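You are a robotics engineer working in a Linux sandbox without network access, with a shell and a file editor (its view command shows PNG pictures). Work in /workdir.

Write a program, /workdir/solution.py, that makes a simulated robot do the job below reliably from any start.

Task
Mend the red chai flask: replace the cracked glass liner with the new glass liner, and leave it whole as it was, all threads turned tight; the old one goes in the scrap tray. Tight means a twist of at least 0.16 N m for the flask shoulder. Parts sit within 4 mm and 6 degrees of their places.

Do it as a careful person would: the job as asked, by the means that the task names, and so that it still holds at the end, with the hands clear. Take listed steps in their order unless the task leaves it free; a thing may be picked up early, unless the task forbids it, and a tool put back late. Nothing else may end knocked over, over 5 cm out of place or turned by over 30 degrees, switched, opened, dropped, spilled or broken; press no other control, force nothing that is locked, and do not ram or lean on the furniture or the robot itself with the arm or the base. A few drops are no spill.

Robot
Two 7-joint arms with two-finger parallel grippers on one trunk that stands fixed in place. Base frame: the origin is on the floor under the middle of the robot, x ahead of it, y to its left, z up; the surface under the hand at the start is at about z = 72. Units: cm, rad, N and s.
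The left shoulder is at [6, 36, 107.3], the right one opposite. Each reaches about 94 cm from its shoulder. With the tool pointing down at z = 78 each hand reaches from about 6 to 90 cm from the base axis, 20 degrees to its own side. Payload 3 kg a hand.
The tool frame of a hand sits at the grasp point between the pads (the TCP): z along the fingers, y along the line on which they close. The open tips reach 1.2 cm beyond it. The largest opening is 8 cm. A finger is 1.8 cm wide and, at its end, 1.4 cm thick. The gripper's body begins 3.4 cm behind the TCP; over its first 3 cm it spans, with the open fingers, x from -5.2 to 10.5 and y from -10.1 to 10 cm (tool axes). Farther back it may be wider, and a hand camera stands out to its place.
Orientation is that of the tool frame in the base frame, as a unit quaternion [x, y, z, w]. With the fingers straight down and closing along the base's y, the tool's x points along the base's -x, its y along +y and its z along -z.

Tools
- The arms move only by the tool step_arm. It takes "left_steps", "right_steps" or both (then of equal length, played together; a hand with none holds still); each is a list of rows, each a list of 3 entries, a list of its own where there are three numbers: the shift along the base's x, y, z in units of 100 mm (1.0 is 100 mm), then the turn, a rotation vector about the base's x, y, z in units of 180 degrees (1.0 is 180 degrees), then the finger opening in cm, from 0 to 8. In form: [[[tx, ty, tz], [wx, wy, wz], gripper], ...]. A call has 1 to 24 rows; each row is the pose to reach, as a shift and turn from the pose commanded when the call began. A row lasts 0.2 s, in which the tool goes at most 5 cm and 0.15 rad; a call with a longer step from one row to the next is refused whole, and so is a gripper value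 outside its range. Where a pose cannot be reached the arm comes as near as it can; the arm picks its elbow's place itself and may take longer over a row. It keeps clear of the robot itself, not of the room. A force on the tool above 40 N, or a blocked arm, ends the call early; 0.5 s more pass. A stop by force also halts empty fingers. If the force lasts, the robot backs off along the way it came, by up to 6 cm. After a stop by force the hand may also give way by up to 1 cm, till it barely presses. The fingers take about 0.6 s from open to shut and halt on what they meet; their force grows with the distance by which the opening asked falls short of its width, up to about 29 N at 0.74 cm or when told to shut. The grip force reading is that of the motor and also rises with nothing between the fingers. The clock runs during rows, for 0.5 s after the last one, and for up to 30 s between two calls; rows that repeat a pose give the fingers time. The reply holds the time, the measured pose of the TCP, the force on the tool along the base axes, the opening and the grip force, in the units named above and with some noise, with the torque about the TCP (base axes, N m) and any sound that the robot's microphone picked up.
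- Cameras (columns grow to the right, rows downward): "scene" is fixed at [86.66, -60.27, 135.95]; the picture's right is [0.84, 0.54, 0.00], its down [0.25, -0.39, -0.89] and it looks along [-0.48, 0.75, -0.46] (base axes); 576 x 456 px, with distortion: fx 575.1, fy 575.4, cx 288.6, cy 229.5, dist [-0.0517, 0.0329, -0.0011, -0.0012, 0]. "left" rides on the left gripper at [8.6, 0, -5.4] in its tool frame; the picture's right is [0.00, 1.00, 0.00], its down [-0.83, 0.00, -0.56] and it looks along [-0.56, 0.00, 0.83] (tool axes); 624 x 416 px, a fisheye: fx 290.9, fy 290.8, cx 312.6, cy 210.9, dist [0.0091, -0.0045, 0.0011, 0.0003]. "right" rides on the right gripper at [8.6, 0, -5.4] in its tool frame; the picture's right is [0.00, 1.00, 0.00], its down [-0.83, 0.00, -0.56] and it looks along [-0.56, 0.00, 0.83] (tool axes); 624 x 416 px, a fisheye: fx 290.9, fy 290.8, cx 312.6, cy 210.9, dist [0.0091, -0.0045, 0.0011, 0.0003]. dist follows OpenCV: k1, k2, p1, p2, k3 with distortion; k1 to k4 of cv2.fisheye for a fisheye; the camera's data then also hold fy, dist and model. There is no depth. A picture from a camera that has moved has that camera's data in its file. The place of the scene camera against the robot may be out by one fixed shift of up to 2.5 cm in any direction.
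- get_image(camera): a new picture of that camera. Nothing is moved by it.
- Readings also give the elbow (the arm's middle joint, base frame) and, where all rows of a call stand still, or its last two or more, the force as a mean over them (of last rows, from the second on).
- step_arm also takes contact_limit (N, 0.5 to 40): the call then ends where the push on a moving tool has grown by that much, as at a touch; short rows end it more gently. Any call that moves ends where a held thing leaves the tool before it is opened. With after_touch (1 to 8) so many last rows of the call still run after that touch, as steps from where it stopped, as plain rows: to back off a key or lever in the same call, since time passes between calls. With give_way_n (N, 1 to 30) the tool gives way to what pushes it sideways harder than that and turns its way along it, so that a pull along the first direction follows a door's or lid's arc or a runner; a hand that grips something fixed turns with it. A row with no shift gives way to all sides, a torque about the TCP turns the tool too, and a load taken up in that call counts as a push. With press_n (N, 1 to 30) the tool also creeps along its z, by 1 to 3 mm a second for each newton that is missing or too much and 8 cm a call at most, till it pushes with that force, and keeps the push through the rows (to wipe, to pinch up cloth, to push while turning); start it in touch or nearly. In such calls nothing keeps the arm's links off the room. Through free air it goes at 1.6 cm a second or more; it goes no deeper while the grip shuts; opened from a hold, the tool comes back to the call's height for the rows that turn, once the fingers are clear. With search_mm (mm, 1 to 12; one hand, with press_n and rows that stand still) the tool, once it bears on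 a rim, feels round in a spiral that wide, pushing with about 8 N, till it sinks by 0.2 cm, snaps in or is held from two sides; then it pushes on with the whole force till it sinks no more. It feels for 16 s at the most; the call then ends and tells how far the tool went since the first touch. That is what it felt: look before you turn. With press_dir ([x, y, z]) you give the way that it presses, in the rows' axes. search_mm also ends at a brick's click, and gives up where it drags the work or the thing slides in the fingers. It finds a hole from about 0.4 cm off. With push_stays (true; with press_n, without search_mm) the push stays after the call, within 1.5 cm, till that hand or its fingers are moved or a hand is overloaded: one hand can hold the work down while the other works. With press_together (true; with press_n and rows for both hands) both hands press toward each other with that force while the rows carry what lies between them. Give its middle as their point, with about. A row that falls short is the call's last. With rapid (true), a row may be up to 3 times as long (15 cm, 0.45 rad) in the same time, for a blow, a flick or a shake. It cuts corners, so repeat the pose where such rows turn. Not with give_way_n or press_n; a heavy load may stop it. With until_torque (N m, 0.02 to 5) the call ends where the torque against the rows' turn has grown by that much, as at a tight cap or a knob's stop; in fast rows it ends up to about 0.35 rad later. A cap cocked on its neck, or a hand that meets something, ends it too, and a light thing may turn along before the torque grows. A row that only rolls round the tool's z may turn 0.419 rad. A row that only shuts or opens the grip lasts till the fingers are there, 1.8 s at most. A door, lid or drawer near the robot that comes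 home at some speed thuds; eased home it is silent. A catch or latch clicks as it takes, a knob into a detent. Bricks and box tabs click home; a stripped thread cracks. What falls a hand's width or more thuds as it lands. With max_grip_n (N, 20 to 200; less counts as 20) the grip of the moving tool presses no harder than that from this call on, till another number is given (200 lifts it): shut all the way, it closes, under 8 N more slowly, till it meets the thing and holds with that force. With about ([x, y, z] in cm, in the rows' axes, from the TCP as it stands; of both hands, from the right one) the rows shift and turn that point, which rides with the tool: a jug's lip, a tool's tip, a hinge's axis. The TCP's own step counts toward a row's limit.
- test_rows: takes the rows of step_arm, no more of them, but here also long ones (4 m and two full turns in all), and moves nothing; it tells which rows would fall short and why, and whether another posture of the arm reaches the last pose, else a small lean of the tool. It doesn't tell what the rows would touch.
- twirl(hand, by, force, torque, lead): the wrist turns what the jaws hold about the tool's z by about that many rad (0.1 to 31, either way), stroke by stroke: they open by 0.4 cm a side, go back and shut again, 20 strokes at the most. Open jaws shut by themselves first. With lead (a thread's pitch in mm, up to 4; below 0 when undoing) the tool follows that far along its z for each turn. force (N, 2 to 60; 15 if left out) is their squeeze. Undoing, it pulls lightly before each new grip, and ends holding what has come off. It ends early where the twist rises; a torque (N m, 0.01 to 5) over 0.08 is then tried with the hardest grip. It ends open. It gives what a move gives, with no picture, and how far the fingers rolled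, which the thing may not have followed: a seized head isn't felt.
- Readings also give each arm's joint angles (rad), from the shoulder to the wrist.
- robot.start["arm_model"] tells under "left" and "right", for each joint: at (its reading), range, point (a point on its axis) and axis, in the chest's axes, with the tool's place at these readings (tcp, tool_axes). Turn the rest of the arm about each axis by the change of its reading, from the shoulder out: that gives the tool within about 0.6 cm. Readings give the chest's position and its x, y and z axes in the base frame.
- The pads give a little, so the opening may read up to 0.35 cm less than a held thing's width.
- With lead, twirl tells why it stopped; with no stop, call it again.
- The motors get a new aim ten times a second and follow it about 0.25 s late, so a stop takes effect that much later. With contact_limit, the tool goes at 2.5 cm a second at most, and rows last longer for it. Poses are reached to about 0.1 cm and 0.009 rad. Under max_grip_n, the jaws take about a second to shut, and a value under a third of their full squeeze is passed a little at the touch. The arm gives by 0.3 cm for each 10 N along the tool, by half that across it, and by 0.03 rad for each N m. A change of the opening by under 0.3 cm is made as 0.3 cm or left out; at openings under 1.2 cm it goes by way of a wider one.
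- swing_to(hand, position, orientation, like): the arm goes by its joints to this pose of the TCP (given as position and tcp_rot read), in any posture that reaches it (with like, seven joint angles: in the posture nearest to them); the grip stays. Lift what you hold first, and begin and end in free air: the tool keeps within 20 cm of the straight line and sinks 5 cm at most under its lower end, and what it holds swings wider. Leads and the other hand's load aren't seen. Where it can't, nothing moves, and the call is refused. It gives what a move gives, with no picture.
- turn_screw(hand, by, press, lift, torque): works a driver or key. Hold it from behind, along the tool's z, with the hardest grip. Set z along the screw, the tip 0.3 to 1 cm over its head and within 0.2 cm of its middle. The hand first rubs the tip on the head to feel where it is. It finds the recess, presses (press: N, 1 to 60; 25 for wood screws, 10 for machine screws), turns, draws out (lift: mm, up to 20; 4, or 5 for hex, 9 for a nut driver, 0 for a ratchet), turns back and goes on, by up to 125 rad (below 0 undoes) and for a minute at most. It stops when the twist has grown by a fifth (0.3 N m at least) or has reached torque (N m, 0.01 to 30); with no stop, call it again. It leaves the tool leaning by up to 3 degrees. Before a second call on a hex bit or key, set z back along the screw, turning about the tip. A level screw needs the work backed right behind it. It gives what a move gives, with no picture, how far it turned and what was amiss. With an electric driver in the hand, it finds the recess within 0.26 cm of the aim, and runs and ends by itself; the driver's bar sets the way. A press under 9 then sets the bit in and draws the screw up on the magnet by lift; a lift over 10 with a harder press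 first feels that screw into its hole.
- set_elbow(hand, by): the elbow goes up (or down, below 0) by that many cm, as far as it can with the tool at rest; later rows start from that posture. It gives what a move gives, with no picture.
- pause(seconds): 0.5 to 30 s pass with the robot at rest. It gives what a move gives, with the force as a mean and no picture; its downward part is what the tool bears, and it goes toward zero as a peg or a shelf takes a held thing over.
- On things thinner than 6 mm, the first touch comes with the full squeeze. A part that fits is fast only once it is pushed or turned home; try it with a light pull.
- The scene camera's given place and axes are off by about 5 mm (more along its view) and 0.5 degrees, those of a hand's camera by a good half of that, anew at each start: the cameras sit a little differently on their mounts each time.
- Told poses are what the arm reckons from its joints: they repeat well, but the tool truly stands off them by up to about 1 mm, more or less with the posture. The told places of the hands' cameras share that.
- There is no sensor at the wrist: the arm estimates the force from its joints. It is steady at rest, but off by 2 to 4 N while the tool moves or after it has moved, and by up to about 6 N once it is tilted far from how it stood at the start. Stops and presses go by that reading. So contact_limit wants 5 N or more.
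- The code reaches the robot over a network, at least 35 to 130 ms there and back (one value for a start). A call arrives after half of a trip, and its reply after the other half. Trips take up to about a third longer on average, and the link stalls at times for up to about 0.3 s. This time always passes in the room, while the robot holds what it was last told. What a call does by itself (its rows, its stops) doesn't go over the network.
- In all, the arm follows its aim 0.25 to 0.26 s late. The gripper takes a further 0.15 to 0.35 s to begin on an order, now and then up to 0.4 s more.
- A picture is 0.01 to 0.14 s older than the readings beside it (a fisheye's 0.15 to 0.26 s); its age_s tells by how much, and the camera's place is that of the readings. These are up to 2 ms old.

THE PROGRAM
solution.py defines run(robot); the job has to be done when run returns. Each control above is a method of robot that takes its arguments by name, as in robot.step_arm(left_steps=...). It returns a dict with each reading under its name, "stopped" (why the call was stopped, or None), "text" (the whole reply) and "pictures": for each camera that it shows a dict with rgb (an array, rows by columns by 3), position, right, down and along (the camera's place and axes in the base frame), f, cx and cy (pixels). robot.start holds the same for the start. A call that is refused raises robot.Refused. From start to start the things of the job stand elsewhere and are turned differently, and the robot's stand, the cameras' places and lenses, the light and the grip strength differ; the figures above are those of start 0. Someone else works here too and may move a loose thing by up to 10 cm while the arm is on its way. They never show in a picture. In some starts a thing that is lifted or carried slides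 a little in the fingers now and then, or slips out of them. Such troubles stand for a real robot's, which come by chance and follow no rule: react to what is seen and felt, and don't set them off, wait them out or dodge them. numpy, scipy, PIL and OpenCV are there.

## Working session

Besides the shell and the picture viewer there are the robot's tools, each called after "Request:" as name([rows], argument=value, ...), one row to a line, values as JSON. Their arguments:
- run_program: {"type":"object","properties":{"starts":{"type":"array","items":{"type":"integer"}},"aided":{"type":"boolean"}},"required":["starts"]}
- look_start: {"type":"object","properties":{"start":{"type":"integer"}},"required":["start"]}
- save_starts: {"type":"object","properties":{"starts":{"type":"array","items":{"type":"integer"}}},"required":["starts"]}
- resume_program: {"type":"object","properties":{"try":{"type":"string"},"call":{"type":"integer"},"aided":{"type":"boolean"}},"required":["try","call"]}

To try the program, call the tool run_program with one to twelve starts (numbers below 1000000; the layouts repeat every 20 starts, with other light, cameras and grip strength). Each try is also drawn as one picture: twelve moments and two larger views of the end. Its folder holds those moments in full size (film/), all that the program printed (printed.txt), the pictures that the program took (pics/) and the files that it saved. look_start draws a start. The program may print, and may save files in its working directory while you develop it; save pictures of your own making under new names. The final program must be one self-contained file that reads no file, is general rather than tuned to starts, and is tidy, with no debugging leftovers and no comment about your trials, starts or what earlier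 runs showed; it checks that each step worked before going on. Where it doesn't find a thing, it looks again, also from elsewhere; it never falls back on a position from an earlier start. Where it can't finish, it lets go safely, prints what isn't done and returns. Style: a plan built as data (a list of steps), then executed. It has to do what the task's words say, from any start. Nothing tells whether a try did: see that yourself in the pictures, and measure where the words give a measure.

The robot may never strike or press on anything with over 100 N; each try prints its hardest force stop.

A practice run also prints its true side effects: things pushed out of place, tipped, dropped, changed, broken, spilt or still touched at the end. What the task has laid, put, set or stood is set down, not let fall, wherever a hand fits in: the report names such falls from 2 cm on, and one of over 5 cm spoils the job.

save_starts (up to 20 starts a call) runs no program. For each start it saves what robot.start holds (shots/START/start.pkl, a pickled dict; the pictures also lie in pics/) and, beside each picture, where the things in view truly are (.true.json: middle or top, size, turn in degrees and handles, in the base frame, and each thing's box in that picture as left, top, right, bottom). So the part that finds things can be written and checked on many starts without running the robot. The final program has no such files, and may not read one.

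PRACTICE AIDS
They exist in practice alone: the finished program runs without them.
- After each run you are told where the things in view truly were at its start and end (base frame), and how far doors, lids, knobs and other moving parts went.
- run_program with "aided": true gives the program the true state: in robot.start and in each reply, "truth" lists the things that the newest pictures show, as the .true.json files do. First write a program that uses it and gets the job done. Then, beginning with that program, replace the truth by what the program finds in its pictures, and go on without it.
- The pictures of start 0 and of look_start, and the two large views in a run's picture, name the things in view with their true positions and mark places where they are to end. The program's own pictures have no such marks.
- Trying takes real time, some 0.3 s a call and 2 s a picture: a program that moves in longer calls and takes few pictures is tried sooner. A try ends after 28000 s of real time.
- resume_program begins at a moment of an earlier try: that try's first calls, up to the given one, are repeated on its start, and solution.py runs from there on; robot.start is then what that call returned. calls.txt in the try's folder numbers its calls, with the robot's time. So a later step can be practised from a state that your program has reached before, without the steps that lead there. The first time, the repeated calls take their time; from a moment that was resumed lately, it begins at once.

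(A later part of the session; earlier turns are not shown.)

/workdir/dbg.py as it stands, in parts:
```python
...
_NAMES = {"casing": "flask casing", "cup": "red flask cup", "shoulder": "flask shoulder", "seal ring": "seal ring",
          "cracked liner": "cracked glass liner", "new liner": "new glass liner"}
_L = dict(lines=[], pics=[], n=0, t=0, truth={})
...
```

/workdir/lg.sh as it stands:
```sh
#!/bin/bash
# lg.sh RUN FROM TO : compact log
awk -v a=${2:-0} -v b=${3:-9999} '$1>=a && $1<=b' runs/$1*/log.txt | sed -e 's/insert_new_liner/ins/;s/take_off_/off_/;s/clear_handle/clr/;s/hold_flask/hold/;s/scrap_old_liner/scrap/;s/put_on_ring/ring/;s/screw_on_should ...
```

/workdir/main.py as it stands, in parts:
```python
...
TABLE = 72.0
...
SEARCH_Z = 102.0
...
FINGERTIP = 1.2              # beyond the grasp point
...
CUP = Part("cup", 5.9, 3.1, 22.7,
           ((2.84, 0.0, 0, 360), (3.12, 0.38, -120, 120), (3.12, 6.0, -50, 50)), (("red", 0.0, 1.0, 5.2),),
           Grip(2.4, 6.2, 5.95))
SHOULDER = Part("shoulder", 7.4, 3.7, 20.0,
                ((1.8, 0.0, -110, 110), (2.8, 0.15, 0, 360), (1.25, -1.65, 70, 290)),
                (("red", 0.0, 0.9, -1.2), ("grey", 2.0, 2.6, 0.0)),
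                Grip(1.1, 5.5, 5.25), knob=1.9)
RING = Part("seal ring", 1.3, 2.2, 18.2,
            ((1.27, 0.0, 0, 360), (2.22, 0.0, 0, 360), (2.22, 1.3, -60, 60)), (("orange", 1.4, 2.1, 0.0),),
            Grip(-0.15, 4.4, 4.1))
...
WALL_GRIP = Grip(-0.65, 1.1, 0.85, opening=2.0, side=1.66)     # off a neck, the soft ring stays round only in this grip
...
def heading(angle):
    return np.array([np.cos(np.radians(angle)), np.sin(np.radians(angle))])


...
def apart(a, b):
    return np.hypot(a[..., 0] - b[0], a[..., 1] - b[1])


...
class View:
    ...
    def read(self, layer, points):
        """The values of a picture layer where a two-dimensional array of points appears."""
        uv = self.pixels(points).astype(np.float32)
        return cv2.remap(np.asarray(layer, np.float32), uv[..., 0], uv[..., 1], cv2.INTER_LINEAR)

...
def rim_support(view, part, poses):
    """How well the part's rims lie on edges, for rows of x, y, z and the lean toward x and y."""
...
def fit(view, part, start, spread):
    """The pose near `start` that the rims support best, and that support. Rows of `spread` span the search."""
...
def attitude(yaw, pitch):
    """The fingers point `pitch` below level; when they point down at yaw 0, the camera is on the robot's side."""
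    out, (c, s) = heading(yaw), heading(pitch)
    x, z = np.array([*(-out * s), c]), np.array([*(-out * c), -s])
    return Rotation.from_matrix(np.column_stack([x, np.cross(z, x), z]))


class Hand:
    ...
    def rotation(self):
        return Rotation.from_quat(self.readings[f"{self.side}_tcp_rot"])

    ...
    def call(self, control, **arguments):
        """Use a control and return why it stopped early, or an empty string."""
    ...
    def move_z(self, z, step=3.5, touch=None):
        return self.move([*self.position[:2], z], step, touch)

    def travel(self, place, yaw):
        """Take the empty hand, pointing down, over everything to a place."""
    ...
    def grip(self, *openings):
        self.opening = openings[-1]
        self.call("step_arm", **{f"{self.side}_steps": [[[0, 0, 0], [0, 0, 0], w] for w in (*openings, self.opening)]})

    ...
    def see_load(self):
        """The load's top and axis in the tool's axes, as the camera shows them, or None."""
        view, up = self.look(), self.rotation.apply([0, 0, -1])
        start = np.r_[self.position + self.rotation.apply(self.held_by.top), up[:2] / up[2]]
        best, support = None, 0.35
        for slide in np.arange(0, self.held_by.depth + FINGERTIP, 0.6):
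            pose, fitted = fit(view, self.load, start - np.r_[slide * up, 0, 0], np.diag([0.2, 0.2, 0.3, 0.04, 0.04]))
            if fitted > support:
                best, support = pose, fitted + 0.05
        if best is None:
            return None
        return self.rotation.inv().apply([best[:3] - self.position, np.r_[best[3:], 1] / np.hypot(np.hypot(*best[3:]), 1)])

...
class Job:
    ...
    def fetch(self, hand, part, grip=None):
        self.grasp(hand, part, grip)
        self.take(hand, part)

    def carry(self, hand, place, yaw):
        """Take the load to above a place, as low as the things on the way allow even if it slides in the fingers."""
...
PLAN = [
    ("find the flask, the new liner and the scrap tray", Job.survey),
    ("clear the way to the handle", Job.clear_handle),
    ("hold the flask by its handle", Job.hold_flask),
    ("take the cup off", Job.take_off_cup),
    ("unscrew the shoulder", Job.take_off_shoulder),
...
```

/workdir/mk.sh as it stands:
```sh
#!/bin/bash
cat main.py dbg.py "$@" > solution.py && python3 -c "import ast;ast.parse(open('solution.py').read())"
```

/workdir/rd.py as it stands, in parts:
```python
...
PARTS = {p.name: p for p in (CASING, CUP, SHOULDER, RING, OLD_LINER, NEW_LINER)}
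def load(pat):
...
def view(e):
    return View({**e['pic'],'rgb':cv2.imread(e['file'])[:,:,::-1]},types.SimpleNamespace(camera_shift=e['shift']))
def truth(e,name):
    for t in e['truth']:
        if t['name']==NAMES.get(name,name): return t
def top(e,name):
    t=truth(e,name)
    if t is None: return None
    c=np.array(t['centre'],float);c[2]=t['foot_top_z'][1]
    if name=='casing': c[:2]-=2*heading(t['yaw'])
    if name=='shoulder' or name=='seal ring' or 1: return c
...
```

View /workdir/tmp/a.png

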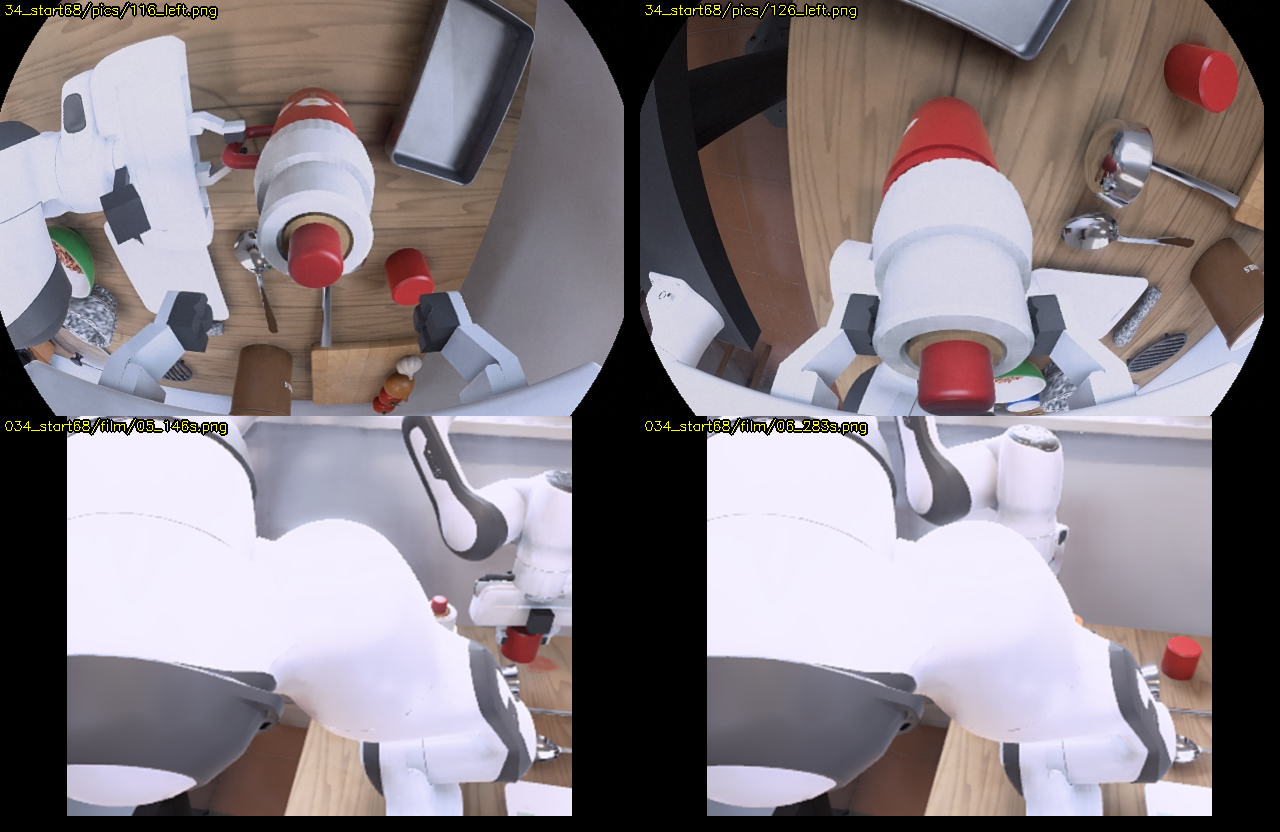

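```bash
cd /workdir && cat > t17.py <<'EOF'
import sys,pickle
from rd import *
class H(Hand):
    def __init__(s,e,part,grip):
        s.readings={'left_position':e['pos'],'left_tcp_rot':e['rot']};s.side='left';s.load=part;s.held_by=grip;s.e=e
    def look(s): return view(s.e)
out=[]
for pat in sys.argv[1:]:
    first=None
    for e in load(pat):
        if not e.get('load') or e.get('spy'): continue
        part=PARTS[e['load']];grip=WALL_GRIP if part is RING and e['width']<2 else part.grip
        last=e['tag'].split('/')[-1]
        if last not in('take','lower'): continue
        h=H(e,part,grip);seen=h.see_load();v=view(e)
        def sup(x):
            ax=h.rotation.apply(x[1]);return rim_support(v,part,np.r_[h.position+h.rotation.apply(x[0]),ax[:2]/ax[2]][None])[0]
        t=top(e,part.name);tt=truth(e,part.name)
        off=None if t is None else h.rotation.inv().apply(t-h.position)-grip.top
        if last=='take': first=seen;s0=None if seen is None else sup(seen);continue
        if seen is None or first is None: out.append((e['run'],e['n'],part.name,None,seen is None));continue
        out.append((e['run'],e['n'],part.name,seen-first,s0,sup(first),sup(seen),off,tt and tt['tilt'],first-[grip.top,[0,0,-1]]))
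pickle.dump(out,open('tmp/t17.pkl','wb'))
EOF
timeout 550 python3 t17.py 034 033; python3 - <<'EOF'
import pickle,numpy as np
O=pickle.load(open('/workdir/tmp/t17.pkl','rb'));np.set_printoptions(precision=2,suppress=True)
print(len(O),[o for o in O if o[3] is None])
O=[o for o in O if o[3] is not None]
for p in set(o[2] for o in O):
    A=[o for o in O if o[2]==p];print(p,len(A),'first sup',np.percentile([o[4] for o in A],[5,50]),'gain',np.percentile([o[6]-o[5] for o in A],[50,90,100]),'first off',np.mean([o[9][0] for o in A],0),np.std([o[9][0] for o in A],0),'lean',np.mean([o[9][1] for o in A],0),np.std([o[9][1] for o in A],0))
for o in O:
    if np.linalg.norm(o[3][0])>0.3 or abs(o[3][1][0])>0.03 or o[6]-o[5]>0.15: print(o[0],o[1],o[2],'est',o[3][0],o[3][1][:2],'sup %.2f %.2f %.2f'%o[4:7],'true',o[7],o[8],'first',o[9][0],o[9][1][:2])
EOF
```

```text
127 []
shoulder 32 first sup [0.51 0.65] gain [0.38 0.53 0.58] first off [-0.02  0.03 -0.01] [0.14 0.07 0.1 ] lean [0.01 0.   0.  ] [0.01 0.01 0.  ]
seal ring 27 first sup [0.51 0.68] gain [0.27 0.49 0.66] first off [ 0.14  0.02 -0.14] [0.08 0.06 0.04] lean [0.01 0.   0.  ] [0.02 0.02 0.  ]
new liner 26 first sup [0.59 0.72] gain [0.1  0.25 0.66] first off [-0.2  -0.    0.03] [0.06 0.05 0.05] lean [ 0.02 -0.    0.  ] [0.01 0.01 0.  ]
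cup 29 first sup [0.55 0.64] gain [0.2  0.49 0.53] first off [-0.15 -0.    0.02] [0.23 0.05 0.16] lean [-0.02  0.    0.  ] [0.03 0.   0.  ]
cracked liner 13 first sup [0.96 1.04] gain [0.07 0.42 0.57] first off [-0.15  0.01  0.04] [0.05 0.08 0.05] lean [-0.  0.  0.] [0.01 0.01 0.  ]
034_start59 80 cup est [-0.12 -0.01 -0.04] [ 0.   -0.01] sup 0.64 0.12 0.61 true [-0.14  0.03  0.  ] 0 first [-0.04 -0.01 -0.04] [-0.    0.01]
034_start59 117 shoulder est [-0.11 -0.12 -0.04] [0.01 0.  ] sup 0.54 0.14 0.62 true [ 0.06 -0.02 -0.12] 0 first [ 0.05  0.08 -0.06] [ 0.02 -0.  ]
034_start59 155 seal ring est [-0.07 -0.06 -0.08] [-0.02  0.01] sup 0.81 0.25 0.74 true [-0.15 -0.06  0.01] 0 first [ 0.12 -0.01 -0.16] [0. 0.]
034_start59 280 seal ring est [ 0.22  0.05 -0.07] [-0.02  0.01] sup 0.59 0.21 0.49 true [ 0.02  0.02 -0.06] 0 first [ 0.13 -0.05 -0.13] [0.03 0.01]
034_start59 320 shoulder est [ 0.1   0.   -0.02] [0. 0.] sup 0.65 0.43 0.67 true [ 0.06 -0.03 -0.09] 0 first [ 0.04 -0.   -0.05] [ 0.02 -0.01]
034_start59 367 cup est [ 0.07  0.02 -0.02] [-0.    0.01] sup 0.63 0.50 0.67 true [ 0.11 -0.01 -0.05] 0 first [ 0.05 -0.   -0.08] [-0.  0.]
034_start60 74 cup est [-0.04 -0.03 -0.01] [ 0. -0.] sup 0.69 0.51 0.69 true [-0.09  0.03  0.05] 0 first [-0.09 -0.04 -0.02] [-0.01 -0.  ]
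034_start60 117 shoulder est [ 0.   -0.06 -0.  ] [0.01 0.01] sup 0.62 0.50 0.77 true [-0.01 -0.01 -0.09] 1 first [ 0.07  0.06 -0.07] [-0.   -0.01]
034_start60 149 seal ring est [ 0.07 -0.1  -0.09] [-0.01 -0.  ] sup 0.87 0.43 0.84 true [-0.19 -0.01 -0.03] 1 first [-0.   -0.05 -0.13] [0.01 0.01]
034_start60 179 cracked liner est [0.02 0.04 0.02] [-0. -0.] sup 1.09 0.76 1.09 true [-0.1   0.06  0.03] 0 first [-0.18 -0.09  0.03] [0. 0.]
034_start60 317 shoulder est [-0.03 -0.01 -0.02] [-0. -0.] sup 0.74 0.52 0.69 true [-0.12  0.04 -0.11] 0 first [-0.03 -0.01 -0.07] [ 0.01 -0.  ]
034_start61 38 new liner est [-0.07 -0.05  0.06] [0.01 0.  ] sup 0.68 0.50 0.68 true [ 0.04 -0.02  0.02] 0 first [-0.16  0.06 -0.01] [-0.  0.]
034_start61 78 cup est [ 0.05 -0.11 -0.09] [ 0.   -0.01] sup 0.64 0.36 0.66 true [ 0.01 -0.04 -0.07] 0 first [-0.13  0.1  -0.01] [-0.01  0.01]
034_start61 111 shoulder est [ 0.08 -0.01  0.01] [0. 0.] sup 0.68 0.52 0.79 true [0.1  0.01 0.01] 1 first [-0.01  0.13  0.05] [-0.    0.01]
034_start61 147 seal ring est [ 0.01 -0.1   0.01] [0. 0.] sup 0.79 0.37 0.64 true [ 0.01 -0.03  0.08] 0 first [ 0.2   0.08 -0.1 ] [ 0.   -0.01]
034_start61 177 cracked liner est [-0.01  0.01  0.09] [-0.   -0.01] sup 1.01 0.43 0.99 true [ 0.   -0.03  0.08] 0 first [-0.12  0.13  0.05] [-0.01  0.01]
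034_start61 264 seal ring est [-0.12  0.06  0.16] [ 0.01 -0.01] sup 0.56 0.22 0.48 true [-0.03  0.09  0.07] 0 first [ 0.22  0.06 -0.16] [0.01 0.01]
034_start61 347 cup est [-0.07  0.08  0.04] [-0. -0.] sup 0.69 0.36 0.66 true [-0.13  0.01 -0.01] 0 first [-0.14 -0.01 -0.06] [-0.  0.]
034_start62 78 cup est [-0.   -0.05  0.04] [-0.   -0.01] sup 0.61 0.36 0.54 true [0.   0.03 0.05] 0 first [-0.02  0.04 -0.03] [-0.  0.]
034_start62 113 shoulder est [ 0.01 -0.18 -0.02] [0.01 0.01] sup 0.46 0.13 0.51 true [ 0.06 -0.07  0.11] 0 first [-0.03  0.08  0.03] [ 0.01 -0.01]
034_start62 145 seal ring est [-0.04  0.01 -0.02] [ 0.   -0.01] sup 0.80 0.52 0.71 true [-0.07  0.08 -0.09] 0 first [ 0.2   0.02 -0.17] [0.01 0.  ]
034_start62 320 shoulder est [0.1  0.08 0.03] [-0.   -0.01] sup 0.50 0.12 0.59 true [ 0.01  0.03 -0.03] 0 first [-0.04 -0.08 -0.07] [0.02 0.  ]
034_start63 99 cup est [-0.1   0.05 -0.03] [0. 0.] sup 0.62 0.20 0.67 true [-0.02  0.07 -0.09] 1 first [-0.17 -0.05  0.02] [-0.01  0.  ]
034_start63 134 shoulder est [ 0.02 -0.04  0.07] [-0.  0.] sup 0.57 0.32 0.65 true [-0.06 -0.11  0.06] 0 first [-0.15  0.03  0.05] [0.01 0.  ]
034_start63 170 seal ring est [-0.1  -0.01  0.01] [0.01 0.01] sup 0.80 0.44 0.67 true [-0.12  0.05  0.09] 0 first [ 0.1   0.02 -0.07] [-0.01 -0.01]
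034_start63 294 seal ring est [ 0.07 -0.07  0.09] [-0.   -0.01] sup 0.56 0.13 0.46 true [-0.01 -0.12  0.06] 0 first [ 0.04  0.07 -0.15] [-0.    0.03]
034_start63 336 shoulder est [0.08 0.02 0.03] [ 0. -0.] sup 0.73 0.36 0.67 true [ 0.02 -0.04  0.03] 0 first [-0.19  0.03  0.08] [0.01 0.01]
034_start63 383 cup est [ 0.09 -0.03  0.04] [-0. -0.] sup 0.68 0.25 0.78 true [ 0.08 -0.03  0.01] 1 first [-0.14  0.04  0.01] [-0.01  0.  ]
034_start64 42 new liner est [-0.06 -0.01  0.08] [0.02 0.  ] sup 0.73 0.50 0.72 true [ 0.07 -0.08  0.02] 0 first [-0.11  0.03 -0.04] [ 0.01 -0.  ]
034_start64 118 shoulder est [-0.07  0.16 -0.02] [ 0.01 -0.01] sup 0.63 0.15 0.56 true [ 0.03 -0.01 -0.15] 1 first [-0.04 -0.1  -0.08] [ 0.01 -0.01]
034_start64 308 shoulder est [-0.04 -0.15  0.  ] [-0. -0.] sup 0.57 0.16 0.69 true [ 0.04  0.03 -0.11] 0 first [-0.01  0.08 -0.06] [0.02 0.  ]
034_start65 80 cup est [-0.1  -0.06 -0.03] [ 0. -0.] sup 0.67 0.22 0.65 true [-0.01 -0.   -0.03] 0 first [ 0.04  0.03 -0.07] [ 0. -0.]
034_start65 123 shoulder est [-0.1  -0.11 -0.  ] [0. 0.] sup 0.67 0.22 0.76 true [-0.02  0.06  0.07] 0 first [0.13 0.11 0.05] [0. 0.]
034_start65 161 seal ring est [-0.   -0.1  -0.14] [-0.04  0.02] sup 0.87 0.24 0.69 true [-0.2   0.06 -0.06] 0 first [ 0.17  0.06 -0.18] [ 0.02 -0.01]
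034_start65 193 cracked liner est [-0.01 -0.06 -0.03] [-0.01  0.  ] sup 1.06 0.55 0.99 true [-0.15 -0.06  0.03] 0 first [-0.12  0.08  0.1 ] [0.01 0.01]
034_start65 286 seal ring est [0.03 0.01 0.06] [ 0.   -0.01] sup 0.55 0.26 0.53 true [ 0.02 -0.04 -0.02] 0 first [ 0.21  0.01 -0.18] [0.02 0.02]
034_start65 332 shoulder est [0.09 0.06 0.01] [-0.  0.] sup 0.65 0.35 0.75 true [ 0.11 -0.08 -0.08] 1 first [ 0.15  0.03 -0.05] [0.02 0.01]
034_start65 338 shoulder est [ 0.12  0.06 -0.01] [-0. -0.] sup 0.65 0.33 0.75 true [ 0.14  0.   -0.1 ] 1 first [ 0.15  0.03 -0.05] [0.02 0.01]
034_start65 343 shoulder est [ 0.12  0.07 -0.  ] [ 0. -0.] sup 0.65 0.30 0.74 true [ 0.16 -0.05 -0.09] 0 first [ 0.15  0.03 -0.05] [0.02 0.01]
034_start65 348 shoulder est [ 0.15  0.04 -0.01] [ 0. -0.] sup 0.65 0.36 0.75 true [ 0.15 -0.01 -0.07] 0 first [ 0.15  0.03 -0.05] [0.02 0.01]
034_start65 353 shoulder est [ 0.14  0.03 -0.  ] [-0. -0.] sup 0.65 0.35 0.75 true [ 0.06 -0.04 -0.13] 1 first [ 0.15  0.03 -0.05] [0.02 0.01]
034_start65 358 shoulder est [ 0.09  0.04 -0.02] [ 0.01 -0.  ] sup 0.65 0.44 0.76 true [ 0.1   0.02 -0.12] 0 first [ 0.15  0.03 -0.05] [0.02 0.01]
034_start65 404 cup est [ 0.04  0.07 -0.03] [0. 0.] sup 0.66 0.49 0.69 true [-0.03 -0.05 -0.11] 0 first [-0.06 -0.02 -0.05] [-0.  0.]
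034_start66 38 new liner est [-0.05 -0.05  0.01] [0.02 0.  ] sup 0.78 0.47 0.73 true [-0.   -0.02  0.01] 0 first [-0.17  0.11  0.1 ] [0.01 0.  ]
034_start66 80 cup est [-0.    0.08  0.01] [ 0. -0.] sup 0.62 0.43 0.68 true [ 0.    0.03 -0.03] 0 first [-0.11 -0.1  -0.07] [-0.01 -0.  ]
034_start66 115 shoulder est [-0.06  0.09  0.03] [-0.01 -0.  ] sup 0.63 0.46 0.71 true [-0.   -0.    0.09] 0 first [-0.02 -0.1   0.06] [0.02 0.01]
034_start66 181 cracked liner est [0.03 0.02 0.01] [-0. -0.] sup 1.01 0.87 1.02 true [0.06 0.1  0.  ] 1 first [-0.17 -0.16  0.05] [ 0.01 -0.01]
034_start66 224 new liner est [-0.01 -0.04 -0.02] [-0.01 -0.  ] sup 0.69 0.60 0.84 true [-0.08  0.02  0.02] 0 first [-0.24  0.09  0.13] [0.02 0.01]
034_start66 271 seal ring est [ 0.09 -0.11  0.01] [-0.   -0.01] sup 0.53 0.24 0.45 true [-0.03  0.12 -0.  ] 1 first [ 0.01 -0.06 -0.13] [ 0.01 -0.  ]
034_start66 309 shoulder est [-0.   -0.05 -0.04] [ 0.   -0.01] sup 0.69 0.47 0.72 true [ 0.03  0.03 -0.  ] 0 first [-0.05 -0.19  0.  ] [ 0.   -0.01]
034_start66 358 cup est [ 0.   -0.06  0.02] [-0.  0.] sup 0.71 0.48 0.67 true [-0.03  0.05 -0.02] 0 first [-0.15 -0.08 -0.06] [-0.01 -0.  ]
034_start67 49 new liner est [-0.04  0.03 -0.02] [ 0. -0.] sup 0.74 0.47 0.70 true [-0.16  0.17  0.02] 0 first [-0.17 -0.06  0.03] [ 0.03 -0.  ]
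034_start67 87 cup est [-0.56  0.01  0.51] [-0.07 -0.  ] sup 0.53 0.34 0.54 true [-0.08  0.    0.04] 0 first [-0.19  0.07 -0.02] [-0.02  0.  ]
034_start67 128 shoulder est [ 0.15 -0.03  0.02] [0. 0.] sup 0.52 0.14 0.60 true [0.06 0.06 0.09] 0 first [-0.12  0.04  0.04] [ 0.01 -0.  ]
034_start67 160 seal ring est [ 0.09 -0.06  0.01] [-0.  0.] sup 0.84 0.31 0.81 true [ 0.01  0.03 -0.05] 0 first [ 0.12  0.04 -0.15] [-0.01 -0.  ]
034_start67 235 new liner est [0.11 0.01 0.04] [-0.01  0.  ] sup 0.73 0.21 0.88 true [-0.04  0.05  0.09] 0 first [-0.16 -0.04  0.03] [ 0.03 -0.01]
034_start67 315 shoulder est [-0.05  0.03 -0.03] [-0. -0.] sup 0.60 0.27 0.60 true [-0.05 -0.    0.03] 0 first [-0.13 -0.02  0.08] [ 0.01 -0.  ]
034_start67 356 cup est [ 0.5   0.01 -0.4 ] [ 0.07 -0.  ] sup 0.55 0.30 0.47 true [-0.01  0.05  0.04] 0 first [-0.7  -0.01  0.4 ] [-0.08 -0.  ]
034_start67 362 cup est [ 0.52 -0.   -0.47] [ 0.07 -0.  ] sup 0.55 0.43 0.53 true [ 0.17 -0.01 -0.22] 3 first [-0.7  -0.01  0.4 ] [-0.08 -0.  ]
034_start67 367 cup est [ 0.53  0.01 -0.47] [ 0.08 -0.  ] sup 0.55 0.40 0.54 true [ 0.12  0.04 -0.19] 4 first [-0.7  -0.01  0.4 ] [-0.08 -0.  ]
034_start68 41 new liner est [ 0.   -0.01  0.14] [0. 0.] sup 0.72 0.06 0.70 true [ 0.06 -0.15  0.02] 0 first [-0.25  0.02  0.01] [0.02 0.  ]
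034_start68 82 cup est [-0.01  0.14  0.03] [-0. -0.] sup 0.63 0.30 0.66 true [-0.01  0.02 -0.02] 0 first [-0.15 -0.03 -0.1 ] [-0.01 -0.  ]
034_start68 113 shoulder est [ 0.03 -0.12 -0.03] [0.01 0.  ] sup 0.56 0.26 0.70 true [-0.26 -0.04  0.29] 1 first [-0.43  0.05  0.3 ] [0.01 0.01]
034_start68 118 shoulder est [ 0.03 -0.14 -0.05] [ 0.01 -0.01] sup 0.56 0.21 0.74 true [-0.31 -0.01  0.3 ] 1 first [-0.43  0.05  0.3 ] [0.01 0.01]
034_start68 156 seal ring est [ 0.12  0.09 -0.05] [0. 0.] sup 0.83 0.40 0.71 true [ 0.08  0.06 -0.08] 0 first [ 0.09 -0.01 -0.18] [-0.  0.]
034_start68 186 cracked liner est [-0.02  0.03  0.01] [-0.01 -0.  ] sup 1.05 0.83 1.05 true [ 0.05 -0.03 -0.01] 0 first [-0.14 -0.07 -0.05] [-0.  0.]
034_start68 278 seal ring est [-0.17 -0.27  0.45] [-0.02  0.04] sup 0.64 0.06 0.48 true [-0.05 -0.03  0.28] 1 first [ 0.08  0.13 -0.15] [0.01 0.01]
034_start68 333 shoulder est [ 0.01 -0.02 -0.05] [0.   0.01] sup 0.67 0.44 0.61 true [ 0.06 -0.01  0.01] 0 first [-0.07 -0.04 -0.03] [ 0.01 -0.  ]
034_start69 56 new liner est [-0.08 -0.05  0.04] [0.02 0.01] sup 0.59 0.49 0.73 true [-0.05  0.05  0.04] 0 first [-0.17 -0.09  0.01] [ 0.01 -0.01]
034_start69 132 cup est [ 0.12 -0.16  0.03] [-0.  0.] sup 0.61 0.07 0.60 true [ 0.14  0.01 -0.11] 0 first [-0.06  0.12 -0.17] [-0.01  0.01]
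034_start69 167 shoulder est [0.08 0.03 0.06] [-0. -0.] sup 0.53 0.17 0.58 true [-0.01  0.03 -0.05] 0 first [-0.1   0.08 -0.2 ] [0.02 0.01]
034_start69 203 seal ring est [ 0.11 -0.17 -0.  ] [0.   0.02] sup 0.84 0.22 0.72 true [-0.21 -0.04  0.13] 0 first [-0.    0.06 -0.06] [ 0.   -0.01]
034_start69 324 seal ring est [-0.39 -0.11  0.34] [-0.06  0.1 ] sup 0.50 0.24 0.42 true [ 0.02  0.06 -0.06] 1 first [ 0.3   0.07 -0.17] [ 0.06 -0.02]
034_start69 329 seal ring est [-0.17  0.12  0.05] [-0.02  0.06] sup 0.50 0.24 0.42 true [-0.07  0.04 -0.22] 6 first [ 0.3   0.07 -0.17] [ 0.06 -0.02]
034_start69 365 shoulder est [0.05 0.01 0.02] [0. 0.] sup 0.66 0.39 0.60 true [0.06 0.09 0.02] 0 first [-0.02  0.08 -0.01] [ 0.01 -0.  ]
034_start69 412 cup est [-0.05  0.06 -0.01] [-0. -0.] sup 0.65 0.35 0.65 true [-0.21 -0.03 -0.  ] 0 first [-0.22 -0.   -0.04] [-0.  0.]
034_start70 38 new liner est [0.03 0.02 0.02] [0.01 0.01] sup 0.74 0.51 0.70 true [0.03 0.02 0.02] 0 first [-0.17 -0.03  0.03] [ 0.03 -0.01]
034_start70 86 cup est [-0.07 -0.07 -0.03] [ 0. -0.] sup 0.64 0.29 0.60 true [ 0.03 -0.02 -0.09] 0 first [ 0.03 -0.01 -0.03] [-0. -0.]
034_start70 127 shoulder est [-0.09 -0.16  0.  ] [-0.01  0.  ] sup 0.62 0.08 0.66 true [ 0.1  -0.11 -0.17] 0 first [ 0.04  0.15 -0.12] [ 0.01 -0.01]
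034_start70 166 seal ring est [-0.09 -0.02 -0.09] [-0.01  0.  ] sup 0.90 0.14 0.80 true [-0.14 -0.07  0.07] 0 first [ 0.13  0.09 -0.06] [ 0.02 -0.  ]
034_start70 297 seal ring est [ 0.17  0.04 -0.06] [ 0.03 -0.03] sup 0.58 0.15 0.53 true [ 0.13  0.13 -0.05] 1 first [ 0.08  0.04 -0.04] [-0.02  0.07]
034_start70 341 shoulder est [ 0.04  0.11 -0.04] [ 0.01 -0.  ] sup 0.69 0.32 0.71 true [ 0.07  0.1  -0.04] 0 first [ 0.06  0.01 -0.01] [ 0.02 -0.  ]
034_start70 388 cup est [0.08 0.1  0.03] [-0.  0.] sup 0.66 0.20 0.74 true [ 0.05  0.09 -0.01] 0 first [ 0.   -0.02 -0.  ] [-0. -0.]
033_start47 80 cup est [ 0.04 -0.08 -0.01] [0. 0.] sup 0.66 0.47 0.69 true [ 0.    0.07 -0.03] 0 first [ 0.02  0.03 -0.07] [-0.  0.]
033_start47 121 shoulder est [ 0.03 -0.09 -0.01] [-0.   -0.01] sup 0.58 0.30 0.66 true [ 0.08  0.01 -0.  ] 0 first [ 0.08  0.07 -0.01] [0.01 0.02]
033_start47 268 seal ring est [-0.1  -0.08  0.29] [-0.03  0.06] sup 0.62 0.15 0.48 true [ 0.12  0.16 -0.02] 0 first [ 0.29  0.06 -0.22] [0.01 0.02]
033_start47 308 shoulder est [-0.    0.04 -0.  ] [0. 0.] sup 0.70 0.42 0.57 true [-0.07  0.02 -0.01] 0 first [ 0.04  0.01 -0.08] [0.03 0.  ]
033_start47 366 cup est [-0.    0.01  0.08] [-0. -0.] sup 0.69 0.22 0.70 true [-0.    0.05  0.01] 0 first [ 0.1   0.04 -0.12] [-0.  0.]
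```

```bash
cd /workdir && python3 - <<'EOF'
s=open('main.py').read()
a=s.index("        best, support = None, 0.35\n"); b=s.index("        if best is None:\n            return None")
s=s[:a]+'''        best, support = None, 0.3
        for lean, margin in ((0.0, 0.05), (0.04, 0.15)):
            for slide in np.arange(0, self.held_by.depth + FINGERTIP, 0.6):
                pose, fitted = fit(view, self.load, start - np.r_[slide * up, 0, 0], np.diag([0.2, 0.2, 0.3, lean, lean]))
                if fitted > support + margin:
                    best, support = pose, fitted
'''+s[b:]
open('main.py','w').write(s)
EOF
cat > t18.py <<'EOF'
import pickle,numpy as np
O=pickle.load(open('/workdir/tmp/t17.pkl','rb'));np.set_printoptions(precision=2,suppress=True)
print(len(O),[o for o in O if o[3] is None])
O=[o for o in O if o[3] is not None]
for p in set(o[2] for o in O):
    A=[o for o in O if o[2]==p];print(p,len(A),'first sup',np.percentile([o[4] for o in A],[5,50]),'first off',np.mean([o[9][0] for o in A],0),np.std([o[9][0] for o in A],0))
for o in O:
    if np.linalg.norm(o[3][0])>0.3 or abs(o[3][1][0])>0.03 or o[7] is not None and np.linalg.norm(o[7])>0.35: print(o[0],o[1],o[2],'est',o[3][0],o[3][1][:2],'sup %.2f %.2f %.2f'%o[4:7],'true',o[7],o[8])
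EOF
timeout 570 python3 t17.py 034 033 025 026; python3 t18.py; ./lg.sh 034_start65 318 366 130 | grep -v "grasp l\|carry"
```

```text
127 [('034_start69', 329, 'seal ring', None, True)]
new liner 26 first sup [0.57 0.68] first off [-0.16 -0.    0.  ] [0.07 0.05 0.05]
seal ring 26 first sup [0.52 0.71] first off [ 0.16  0.02 -0.15] [0.08 0.06 0.05]
cracked liner 13 first sup [0.92 1.02] first off [-0.15  0.01  0.03] [0.07 0.08 0.04]
shoulder 32 first sup [0.46 0.63] first off [ 0.01  0.03 -0.01] [0.15 0.07 0.1 ]
cup 29 first sup [0.48 0.6 ] first off [-0.04 -0.01 -0.07] [0.07 0.05 0.06]
034_start68 113 shoulder est [ 0.08 -0.12 -0.05] [-0.  0.] sup 0.54 0.26 0.66 true [-0.26 -0.04  0.29] 1
034_start68 118 shoulder est [ 0.1  -0.15 -0.08] [-0.  0.] sup 0.54 0.22 0.72 true [-0.31 -0.01  0.3 ] 1
034_start68 278 seal ring est [-0.08 -0.22  0.34] [-0.  0.] sup 0.62 0.06 0.45 true [-0.05 -0.03  0.28] 1
332 585.8 T flask stopper [58.1, 17.1, 79.6] -> [44.0, 3.0, 100.6] yaw -89.0 tilt 1
332 585.8 T flask shoulder [58.1, 17.1, 75.7] -> [44.1, 2.9, 96.7] yaw -89.0 tilt 1
333 587.2 screw/put/lower l [44.19 3.11 99.28] w 5.48 17.2 F [-1 0 -0] 
334 592.6 screw/put/lower l [44.22 3.05 93.56] w 5.48 17.4 F [-1 -2 -2] L9 
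335 593.8 screw/put/lower l [44.21 2.98 92.99] w 5.48 17.2 F [-2 -1 -0] L9 
336 597.0 screw/put/lower l [44.13 3.03 92.25] w 5.48 17.3 F [-2 -2 0] L7 STOP r13 touch
337 598.5 screw/put/lower l [44.15 3.00 93.20] w 5.48 17.5 F [-3 -1 -1] 
338 598.5 T flask stopper [44.0, 3.0, 100.6] -> [44.0, 3.0, 94.6] yaw -89.0 tilt 1
338 598.5 T flask shoulder [44.1, 2.9, 96.7] -> [44.0, 3.0, 90.6] yaw -89.0 tilt 1
339 600.0 screw/put/lower l [44.22 3.08 93.26] w 5.48 17.3 F [-2 -2 -2] 
340 601.1 screw/put/lower l [44.22 3.07 92.95] w 5.48 17.6 F [-0 -3 -2] L9 
341 603.9 screw/put/lower l [44.19 3.04 92.28] w 5.48 17.4 F [1 -0 -1] L7 STOP r11 touch
342 605.5 screw/put/lower l [44.15 3.05 93.31] w 5.48 17.5 F [-1 -2 -2] 
344 606.9 screw/put/lower l [44.38 3.04 93.22] w 5.48 17.2 F [-2 -0 -4] 
345 607.9 screw/put/lower l [44.52 3.06 93.06] w 5.48 17.1 F [-1 -1 -4] L9 
346 611.0 screw/put/lower l [44.42 3.01 92.17] w 5.48 17.6 F [-1 -1 0] L7 STOP r13 touch
347 612.5 screw/put/lower l [44.44 3.01 93.13] w 5.48 17.5 F [-0 -1 -3] 
348 612.5 T flask stopper [44.0, 3.0, 94.6] -> [44.3, 3.0, 94.5] yaw -89.0 tilt 0
348 612.5 T flask shoulder [44.0, 3.0, 90.6] -> [44.3, 3.0, 90.6] yaw -89.0 tilt 0
349 614.0 screw/put/lower l [44.21 3.39 93.15] w 5.48 17.4 F [-2 -0 -2] 
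350 615.0 screw/put/lower l [44.18 3.25 92.97] w 5.48 17.3 F [-2 -2 -4] L9 
351 617.8 screw/put/lower l [44.24 3.21 92.26] w 5.48 17.7 F [-1 -1 1] L7 STOP r11 touch
352 619.3 screw/put/lower l [44.17 3.24 93.27] w 5.48 17.7 F [-0 1 -2] 
353 619.3 T flask stopper [44.3, 3.0, 94.5] -> [44.0, 3.2, 94.6] yaw -89.0 tilt 1
353 619.3 T flask shoulder [44.3, 3.0, 90.6] -> [44.1, 3.2, 90.7] yaw -89.0 tilt 1
354 620.8 screw/put/lower l [43.96 3.13 93.22] w 5.48 17.8 F [-1 -1 -4] 
355 621.9 screw/put/lower l [43.91 3.04 93.01] w 5.48 17.5 F [0 -1 -3] L9 
356 624.8 screw/put/lower l [44.03 3.01 92.28] w 5.48 17.5 F [-0 1 -0] L7 STOP r11 touch
357 626.4 screw/put/lower l [43.89 2.99 93.28] w 5.48 17.7 F [-1 2 -3] 
358 626.4 T flask stopper [44.0, 3.2, 94.6] -> [43.8, 3.0, 94.7] yaw -89.0 tilt 0
358 626.4 T flask shoulder [44.1, 3.2, 90.7] -> [43.8, 3.0, 90.7] yaw -89.0 tilt 0
359 627.8 screw/put/lower l [44.23 2.79 93.35] w 5.48 17.4 F [-1 0 -3] 
360 629.0 screw/put/lower l [44.21 2.78 92.95] w 5.48 17.1 F [-1 -0 0] L9 
361 632.8 screw/put/lower l [44.25 2.84 91.84] w 5.48 17.5 F [-0 -0 2] L7 STOP r16 touch
362 634.2 screw/put l [44.25 2.84 91.84] w 7.98 0.0 F [-1 -1 1] 
363 637.2 screw/put l [44.26 2.78 97.19] w 7.98 0.1 F [-3 -0 -2] 
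364 638.4 screw/put/sight l [44.15 3.09 101.08] w 7.98 0.0 F [0 1 -2] 
365 638.4 T flask stopper [43.8, 3.0, 94.7] -> [44.2, 2.8, 93.2] yaw -85.0 tilt 7
365 638.4 T flask shoulder [43.8, 3.0, 90.7] -> [44.2, 2.9, 89.1] yaw -88.0 tilt 0
365 638.4 locate shoulder [44.07 2.95 92.78] err [-0.13 0.05 -0.12] sup 0.86
366 638.4 locate shoulder [44.08 2.86 92.78] err [-0.12 -0.04 -0.12] sup 0.85
```

```bash
cd /workdir && cat > t19.py <<'EOF'
import sys
from rd import *
for d in sorted(glob.glob('runs/'+sys.argv[1]+'*')):
    P=load(d[5:]);s=d[5:]
    def rel(e,n):
        t=truth(e,n);c=top(e,'casing')
        if t is None or c is None: return None
        return f"{np.round(np.array(t['centre'])-[*c[:2],0],1)} t{t['tilt']}"
    def last(n,tag):
        r=[rel(e,n) for e in P if e['tag'].startswith(tag) and rel(e,n) and not e.get('load')]
        return r[-1] if r else None
    print(s,'| liner',last('new liner','put_on_ring'),'| ring',last('seal ring','screw_on_shoulder/sight'),'| stopper0',last('flask stopper','take_off_shoulder/grasp'),'| stopper',last('flask stopper','screw_on_shoulder'),'| sh',last('shoulder','screw_on_shoulder'))
EOF
python3 t19.py 034; python3 t19.py 033; grep -c "contact_limit': 7" runs/034*/log.txt | tr '\n' ' '
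```

```text
034_start59 | liner [-0.2 -0.1 81.2] t0 | ring [ 0.   0.  89.6] t0 | stopper0 [-0.1  0.  92.3] t0 | stopper [-0.1  0.1 92.3] t0 | sh [ 0.   0.  88.3] t0
034_start60 | liner [ 0.   0.2 81.2] t0 | ring [ 0.1  0.2 89.6] t0 | stopper0 [ 0.   0.  92.3] t0 | stopper [-0.   0.1 92.3] t0 | sh [-0.   0.  88.3] t0
034_start61 | liner [ 0.   0.  81.2] t0 | ring [-0.   0.1 89.6] t0 | stopper0 [ 0.   0.  92.3] t0 | stopper [ 0.1  0.1 92.3] t0 | sh [ 0.1  0.  88.3] t0
034_start62 | liner [ 0.1 -0.1 81.2] t0 | ring [ 0.1  0.1 89.6] t0 | stopper0 [ 0.1  0.  92.3] t0 | stopper [ 0.1  0.  92.3] t0 | sh [ 0.1  0.  88.3] t0
034_start63 | liner [ 0.   0.  81.2] t0 | ring [-0.   0.  89.6] t0 | stopper0 [ 0.   0.  92.3] t0 | stopper [-0.1  0.  92.3] t0 | sh [-0.   0.  88.3] t0
034_start64 | liner [-0.1  0.  81.2] t0 | ring [-0.1  0.1 89.6] t0 | stopper0 [ 0.   0.  92.3] t0 | stopper [ 0.   0.  92.3] t0 | sh [ 0.   0.  88.3] t0
034_start65 | liner [-0.1  0.  81.2] t0 | ring [-0.2  0.1 89.6] t0 | stopper0 [-0.   0.  92.3] t0 | stopper [ 0.   0.1 92.3] t0 | sh [ 0.   0.  88.3] t0
034_start66 | liner [ 0.1  0.1 81.2] t0 | ring [-0.1  0.1 89.6] t0 | stopper0 [ 0.  -0.1 92.3] t0 | stopper [-0.1  0.  92.3] t0 | sh [-0.1  0.  88.3] t0
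034_start67 | liner [-0.2 -0.1 81.2] t0 | ring [-0.   0.  89.6] t0 | stopper0 [ 0.1  0.  92.3] t0 | stopper [-0.   0.1 92.3] t0 | sh [-0.   0.  88.3] t0
034_start68 | liner [ 0.   0.  81.2] t0 | ring [ 0.1  0.1 89.6] t0 | stopper0 [ 0.   0.  92.3] t0 | stopper [-0.   0.  92.3] t0 | sh [-0.   0.  88.3] t0
034_start69 | liner [-0.1  0.  81.2] t0 | ring [ 0.1  0.  89.6] t0 | stopper0 [ 0.   0.1 92.3] t0 | stopper [ 0.1  0.  92.3] t0 | sh [-0.   0.  88.3] t0
034_start70 | liner [ 0.1  0.  81.2] t0 | ring [-0.1  0.1 89.6] t0 | stopper0 [-0.1  0.  92.3] t0 | stopper [-0.1  0.  92.3] t0 | sh [ 0.   0.  88.3] t0
033_start47 | liner [-0.   0.  81.2] t0 | ring [-0.1  0.1 89.6] t0 | stopper0 [-0.   0.1 92.3] t0 | stopper [-0.   0.1 92.3] t0 | sh [-0.   0.  88.3] t0
runs/034_start59/log.txt:9 runs/034_start60/log.txt:9 runs/034_start61/log.txt:9 runs/034_start62/log.txt:9 runs/034_start63/log.txt:9 runs/034_start64/log.txt:9 runs/034_start65/log.txt:14 runs/034_start66/log.txt:9 runs/034_start67/log.txt:12 runs/034_start68/log.txt:10 runs/034_start69/log.txt:10 runs/034_start70/log.txt:9 
```

```bash
cd /workdir && cp main.py tmp/main_034b.py && python3 - <<'EOF'
import pickle,numpy as np
S=pickle.load(open('shots/0/start.pkl','rb'))
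m=S['arm_model']['left']
print(type(m), m.keys() if hasattr(m,'keys') else '')
for j in m['joints']: print(j)
print({k:v for k,v in m.items() if k!='joints'})
EOF
grep -l test_rows *.py; grep -h -A3 test_rows e*.py | head -20; grep -rh -i "fall short\|falls short\|reach" runs/00*/printed.txt runs/01*/printed.txt | head -5 | cut -c1-400; cat e12.py | head -30
```

```text
<class 'dict'> dict_keys(['at', 'range', 'point', 'axis', 'slides', 'tcp', 'tool_axes'])
def run(robot):
    import io,contextlib
    k=K(robot); k.g={'left':8,'right':0}
    def q(f,*a,**kw):
        with contextlib.redirect_stdout(io.StringIO()): return f(*a,**kw)
    def go(p,yaw=0,**kw): return q(k.go,'left',p,down(yaw),**kw)
    def grip(g):
        r=q(k.grip,'left',g); return r['left_gripper_width'],r['left_grip_force'],r['stopped']
    def ring(tag):
        rep=k.up(k.r.get_image(camera='left'),True)
        t=k.truth['seal ring']; print('  ',tag,k.pos('left'),k.last['left_gripper_width'],k.last['left_grip_force'],t['centre'],t['yaw'],t['tilt']); return t
    ring('start');k.r.get_image(camera='right')
    c=[49.4,2.95]
    go([*c,95],-90);go([*c,90.0],-90,v=1);ring('around')
    for g in (5.6,5.0,4.6,4.2):
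        grip(g);ring('pinch %.1f'%g)
    grip(6);ring('open')Traceback (most recent call last):
  File "<stdin>", line 5, in <module>
KeyError: 'joints'
```

```bash
cd /workdir && python3 - <<'EOF'
import pickle,numpy as np
S=pickle.load(open('shots/0/start.pkl','rb'))
m=S['arm_model']['left']
for k,v in m.items(): print(k,v)
EOF
grep "=====" runs/034_start69/log.txt | head -7; grep "=====" runs/034_start59/log.txt | tr '\n' ' '
cat > e13.py <<'EOF'
_RESUME=('/workdir/runs/034_start59', 87,'own')
def _exp(job):
    h=job.left;r=h.robot.r
    for spot in ([70,21],[56,24],[36,-8],[35,12]):
        h.travel([*spot,98.5],0);s=''
        for yaw in range(-225,136,30):
            path=[[*spot,98.5,y,90] for y in np.linspace(0,yaw,6)[1:]]+[[*spot,84,yaw,90],[*spot,80,yaw,55],[*spot,76.6,yaw,25]]
            rows=[[list((np.array(p[:3])-h.position)/10),list((attitude(*p[3:])*h.rotation.inv()).as_rotvec()/np.pi),8] for p in path]
            rep=r.test_rows(left_steps=rows)
            if spot==[70,21] and yaw in(-225,-135): print({k:v for k,v in rep.items() if k not in ('pictures','truth')})
            s+=f' {yaw}:'+('no' if 'short' in rep['text'] and 'none' not in rep['text'] else 'ok')
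        print(spot,s)
PLAN[:]=[('exp',_exp)]
EOF
sed -i "s/, 87,/, $(grep '===== unscrew' runs/034_start59/log.txt | awk '{print $1}'),/" e13.py; head -1 e13.py; ./mk.sh e13.py
```

```text
at [0.19094, -0.14853, 0.11921, 1.99648, 0.01815, 1.29207, 0.30369]
range [[-2.86234, 2.86234], [-1.72788, 1.72788], [-2.86234, 2.86234], [0.10472, 3.03687], [-2.86234, 2.86234], [-0.57596, 3.12414], [-3.64774, 2.07694]]
point [[6.0, 36.0, 0.0], [6.0, 36.0, 0.0], [1.41, 36.89, 31.25], [9.18, 34.39, 32.46], [46.53, 22.52, 29.85], [46.53, 22.52, 29.85], [54.93, 19.88, 19.15]]
axis [[0.0, 0.0, -1.0], [0.1899, 0.9818, 0.0], [0.1453, -0.0281, -0.989], [0.3039, 0.9525, 0.0176], [-0.9175, 0.2877, 0.2746], [0.2992, 0.9542, 0.0001], [-0.0005, 0.0001, 1.0]]
slides [False, False, False, False, False, False, False]
tcp [54.93, 19.88, 9.15]
tool_axes [[-1.0, 0.0002, -0.0005], [0.0002, 1.0, -0.0001], [0.0005, -0.0001, -1.0]]
  0    0.0 ===== find the flask, the new liner and the scrap tray
 24   50.9 ===== clear the way to the handle
 42   83.2 ===== clear the way to the handle
 63  118.2 ===== hold the flask by its handle
 74  146.0 ===== take the cup off
 91  171.0 ===== take the cup off
109  200.6 ===== take the cup off
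  0    0.0 ===== find the flask, the new liner and the scrap tray  24   49.2 ===== clear the way to the handle  45   86.6 ===== hold the flask by its handle  56  113.4 ===== take the cup off  87  162.0 ===== unscrew the shoulder 124  282.9 ===== take the seal ring off 163  337.1 ===== put the cracked liner in the scrap tray 196  384.3 ===== let go of the handle 202  397.0 ===== put the new liner in 237  459.3 ===== hold the flask again 247  484.3 ===== put the seal ring back 290  536.2 ===== screw the shoulder on tight 344  674.8 ===== push the cup on 382  742.1 ===== let go of the flask 387  754.3 ===== check the work and take the hands away _RESUME=('/workdir/runs/034_start59', 87,'own')
```

Request:
resume_program(try="034_start59", call=87, aided=true)

```text
start 59: the program ran to its end; ended at 177 s after 57 calls; force stops 0; side effects: cf casing is still touched; picture: runs/035_start59/film.png
truly, at the start (base frame, cm): new glass liner middle [41.5, -10.2, 80.6], turned -127.0 degrees; flask shoulder middle [44.5, 8.0, 88.3], turned -90.0 degrees; red flask cup middle [44.5, 8.0, 91.8], turned -90.0 degrees; scrap top [39.6, 24.6, 72.4], turned -100.0 degrees; scrap tray middle [39.6, 24.6, 73.7], turned -100.0 degrees; flask casing middle [44.5, 6.0, 79.0], turned -90.0 degrees
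truly, at the end (base frame, cm): new glass liner middle [49.0, -38.6, 80.6], turned -127.0 degrees; flask stopper middle [44.5, 8.0, 92.3], turned -89.0 degrees; flask shoulder middle [44.5, 8.0, 88.3], turned -89.0 degrees; red flask cup middle [73.1, 19.9, 74.9], turned -179.0 degrees; scrap top [39.6, 24.6, 72.4], turned -100.0 degrees; flask casing middle [44.6, 6.0, 79.0], turned -89.0 degrees; ladle middle [71.0, 10.0, 76.4], turned 180.0 degrees; serving spoon middle [71.0, 0.0, 73.1], turned 180.0 degrees; scrap tray middle [39.6, 24.6, 73.7], turned -100.0 degrees; kitchen scale tare button middle [58.9, -21.0, 73.9], slid to -0.0 (shut 0.0, open 0.2); kitchen scale middle [67.5, -15.5, 72.9], turned -90.0 degrees; groundnut bowl middle [62.5, -35.0, 75.4], turned 180.0 degrees; pestle middle [82.5, -17.0, 73.9], turned -85.0 degrees
truly, parts that move: kitchen scale tare button slides from 0 (shut) to 2 (open) mm: -0 at the start, -0 to -0 on the way, -0 at the end
{'stopped': None, 'text': 'left hand would fall short: row 4, 5 (row 4: joint 7 at its end (1 is at the shoulder); short by 0.0 cm and 0.646 rad; another posture of the arm reaches the last pose)', 'left hand would fall short': 'row 4, 5 (row 4: joint 7 at its end (1 is at the shoulder); short by 0.0 cm and 0.646 rad; another posture of the arm reaches the last pose)'}
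{'stopped': None, 'text': 'every row is in reach', 'every row is in reach': ''}
[70, 21]  -225:no -195:no -165:ok -135:ok -105:ok -75:ok -45:no -15:no 15:no 45:no 75:ok 105:ok 135:ok
[56, 24]  -225:ok -195:no -165:ok -135:ok -105:ok -75:ok -45:ok -15:ok 15:ok 45:ok 75:ok 105:ok 135:ok
[36, -8]  -225:no -195:no -165:no -135:no -105:no -75:no -45:no -15:no 15:no 45:no 75:ok 105:no 135:no
[35, 12]  -225:no -195:no -165:ok -135:ok -105:ok -75:no -45:no -15:ok 15:ok 45:ok 75:ok 105:ok 135:no
The flask is mended.
```

```bash
cd /workdir && cat > e14.py <<'EOF'
def _tr(part):
    t=[x for x in _L['now'] if x['name']==_NAMES.get(getattr(part,'name',''),part)]
    return t and (t[0]['centre'],t[0]['tilt'])
def _drop(job,part,spot,fall,speed,ang):
    h=job.left
    job.fetch(h,part)
    z=TABLE+part.height-part.grip.depth+fall;d=heading(ang)
    job.carry(h,np.array(spot)-d*speed*0.8,h.pose[3]);h.move_z(z,step=1.5)
    rows=[[[*(d*speed*0.02*(i+1)),0],[0,0,0],part.grip.squeeze if i<3 else 8] for i in range(7)]
    h.load=None;h.opening=8;h.call('step_arm',left_steps=rows);h.call('pause',seconds=1.5)
    for yaw in (0,-90,-180):
        h.travel([*spot,SEARCH_Z],yaw);h.look()
        t=_tr(part)
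    print(part.name,'fall',fall,'speed',speed,'->',t,'moved',t and round(float(apart(np.array(t[0]),spot)),1),_tr('flask stopper') if part is SHOULDER else '')
    if t and t[1]<5 and t[0][2]<76.5:
        job.loose[part]=np.r_[t[0][:2],TABLE+part.height];return True
def _exp(job):
    for fall,speed in ((6,0),(12,0),(18,0),(24,0),(6,9),(12,4),(24,4),(24,9),(24,9)):
        if not _drop(job,CUP,[64,21],fall,speed,30): break
_RESUME=('/workdir/runs/034_start59', 87,'own')
PLAN[:]=[('exp',_exp)]
EOF
./mk.sh e14.py
```

```text
(no output)
```

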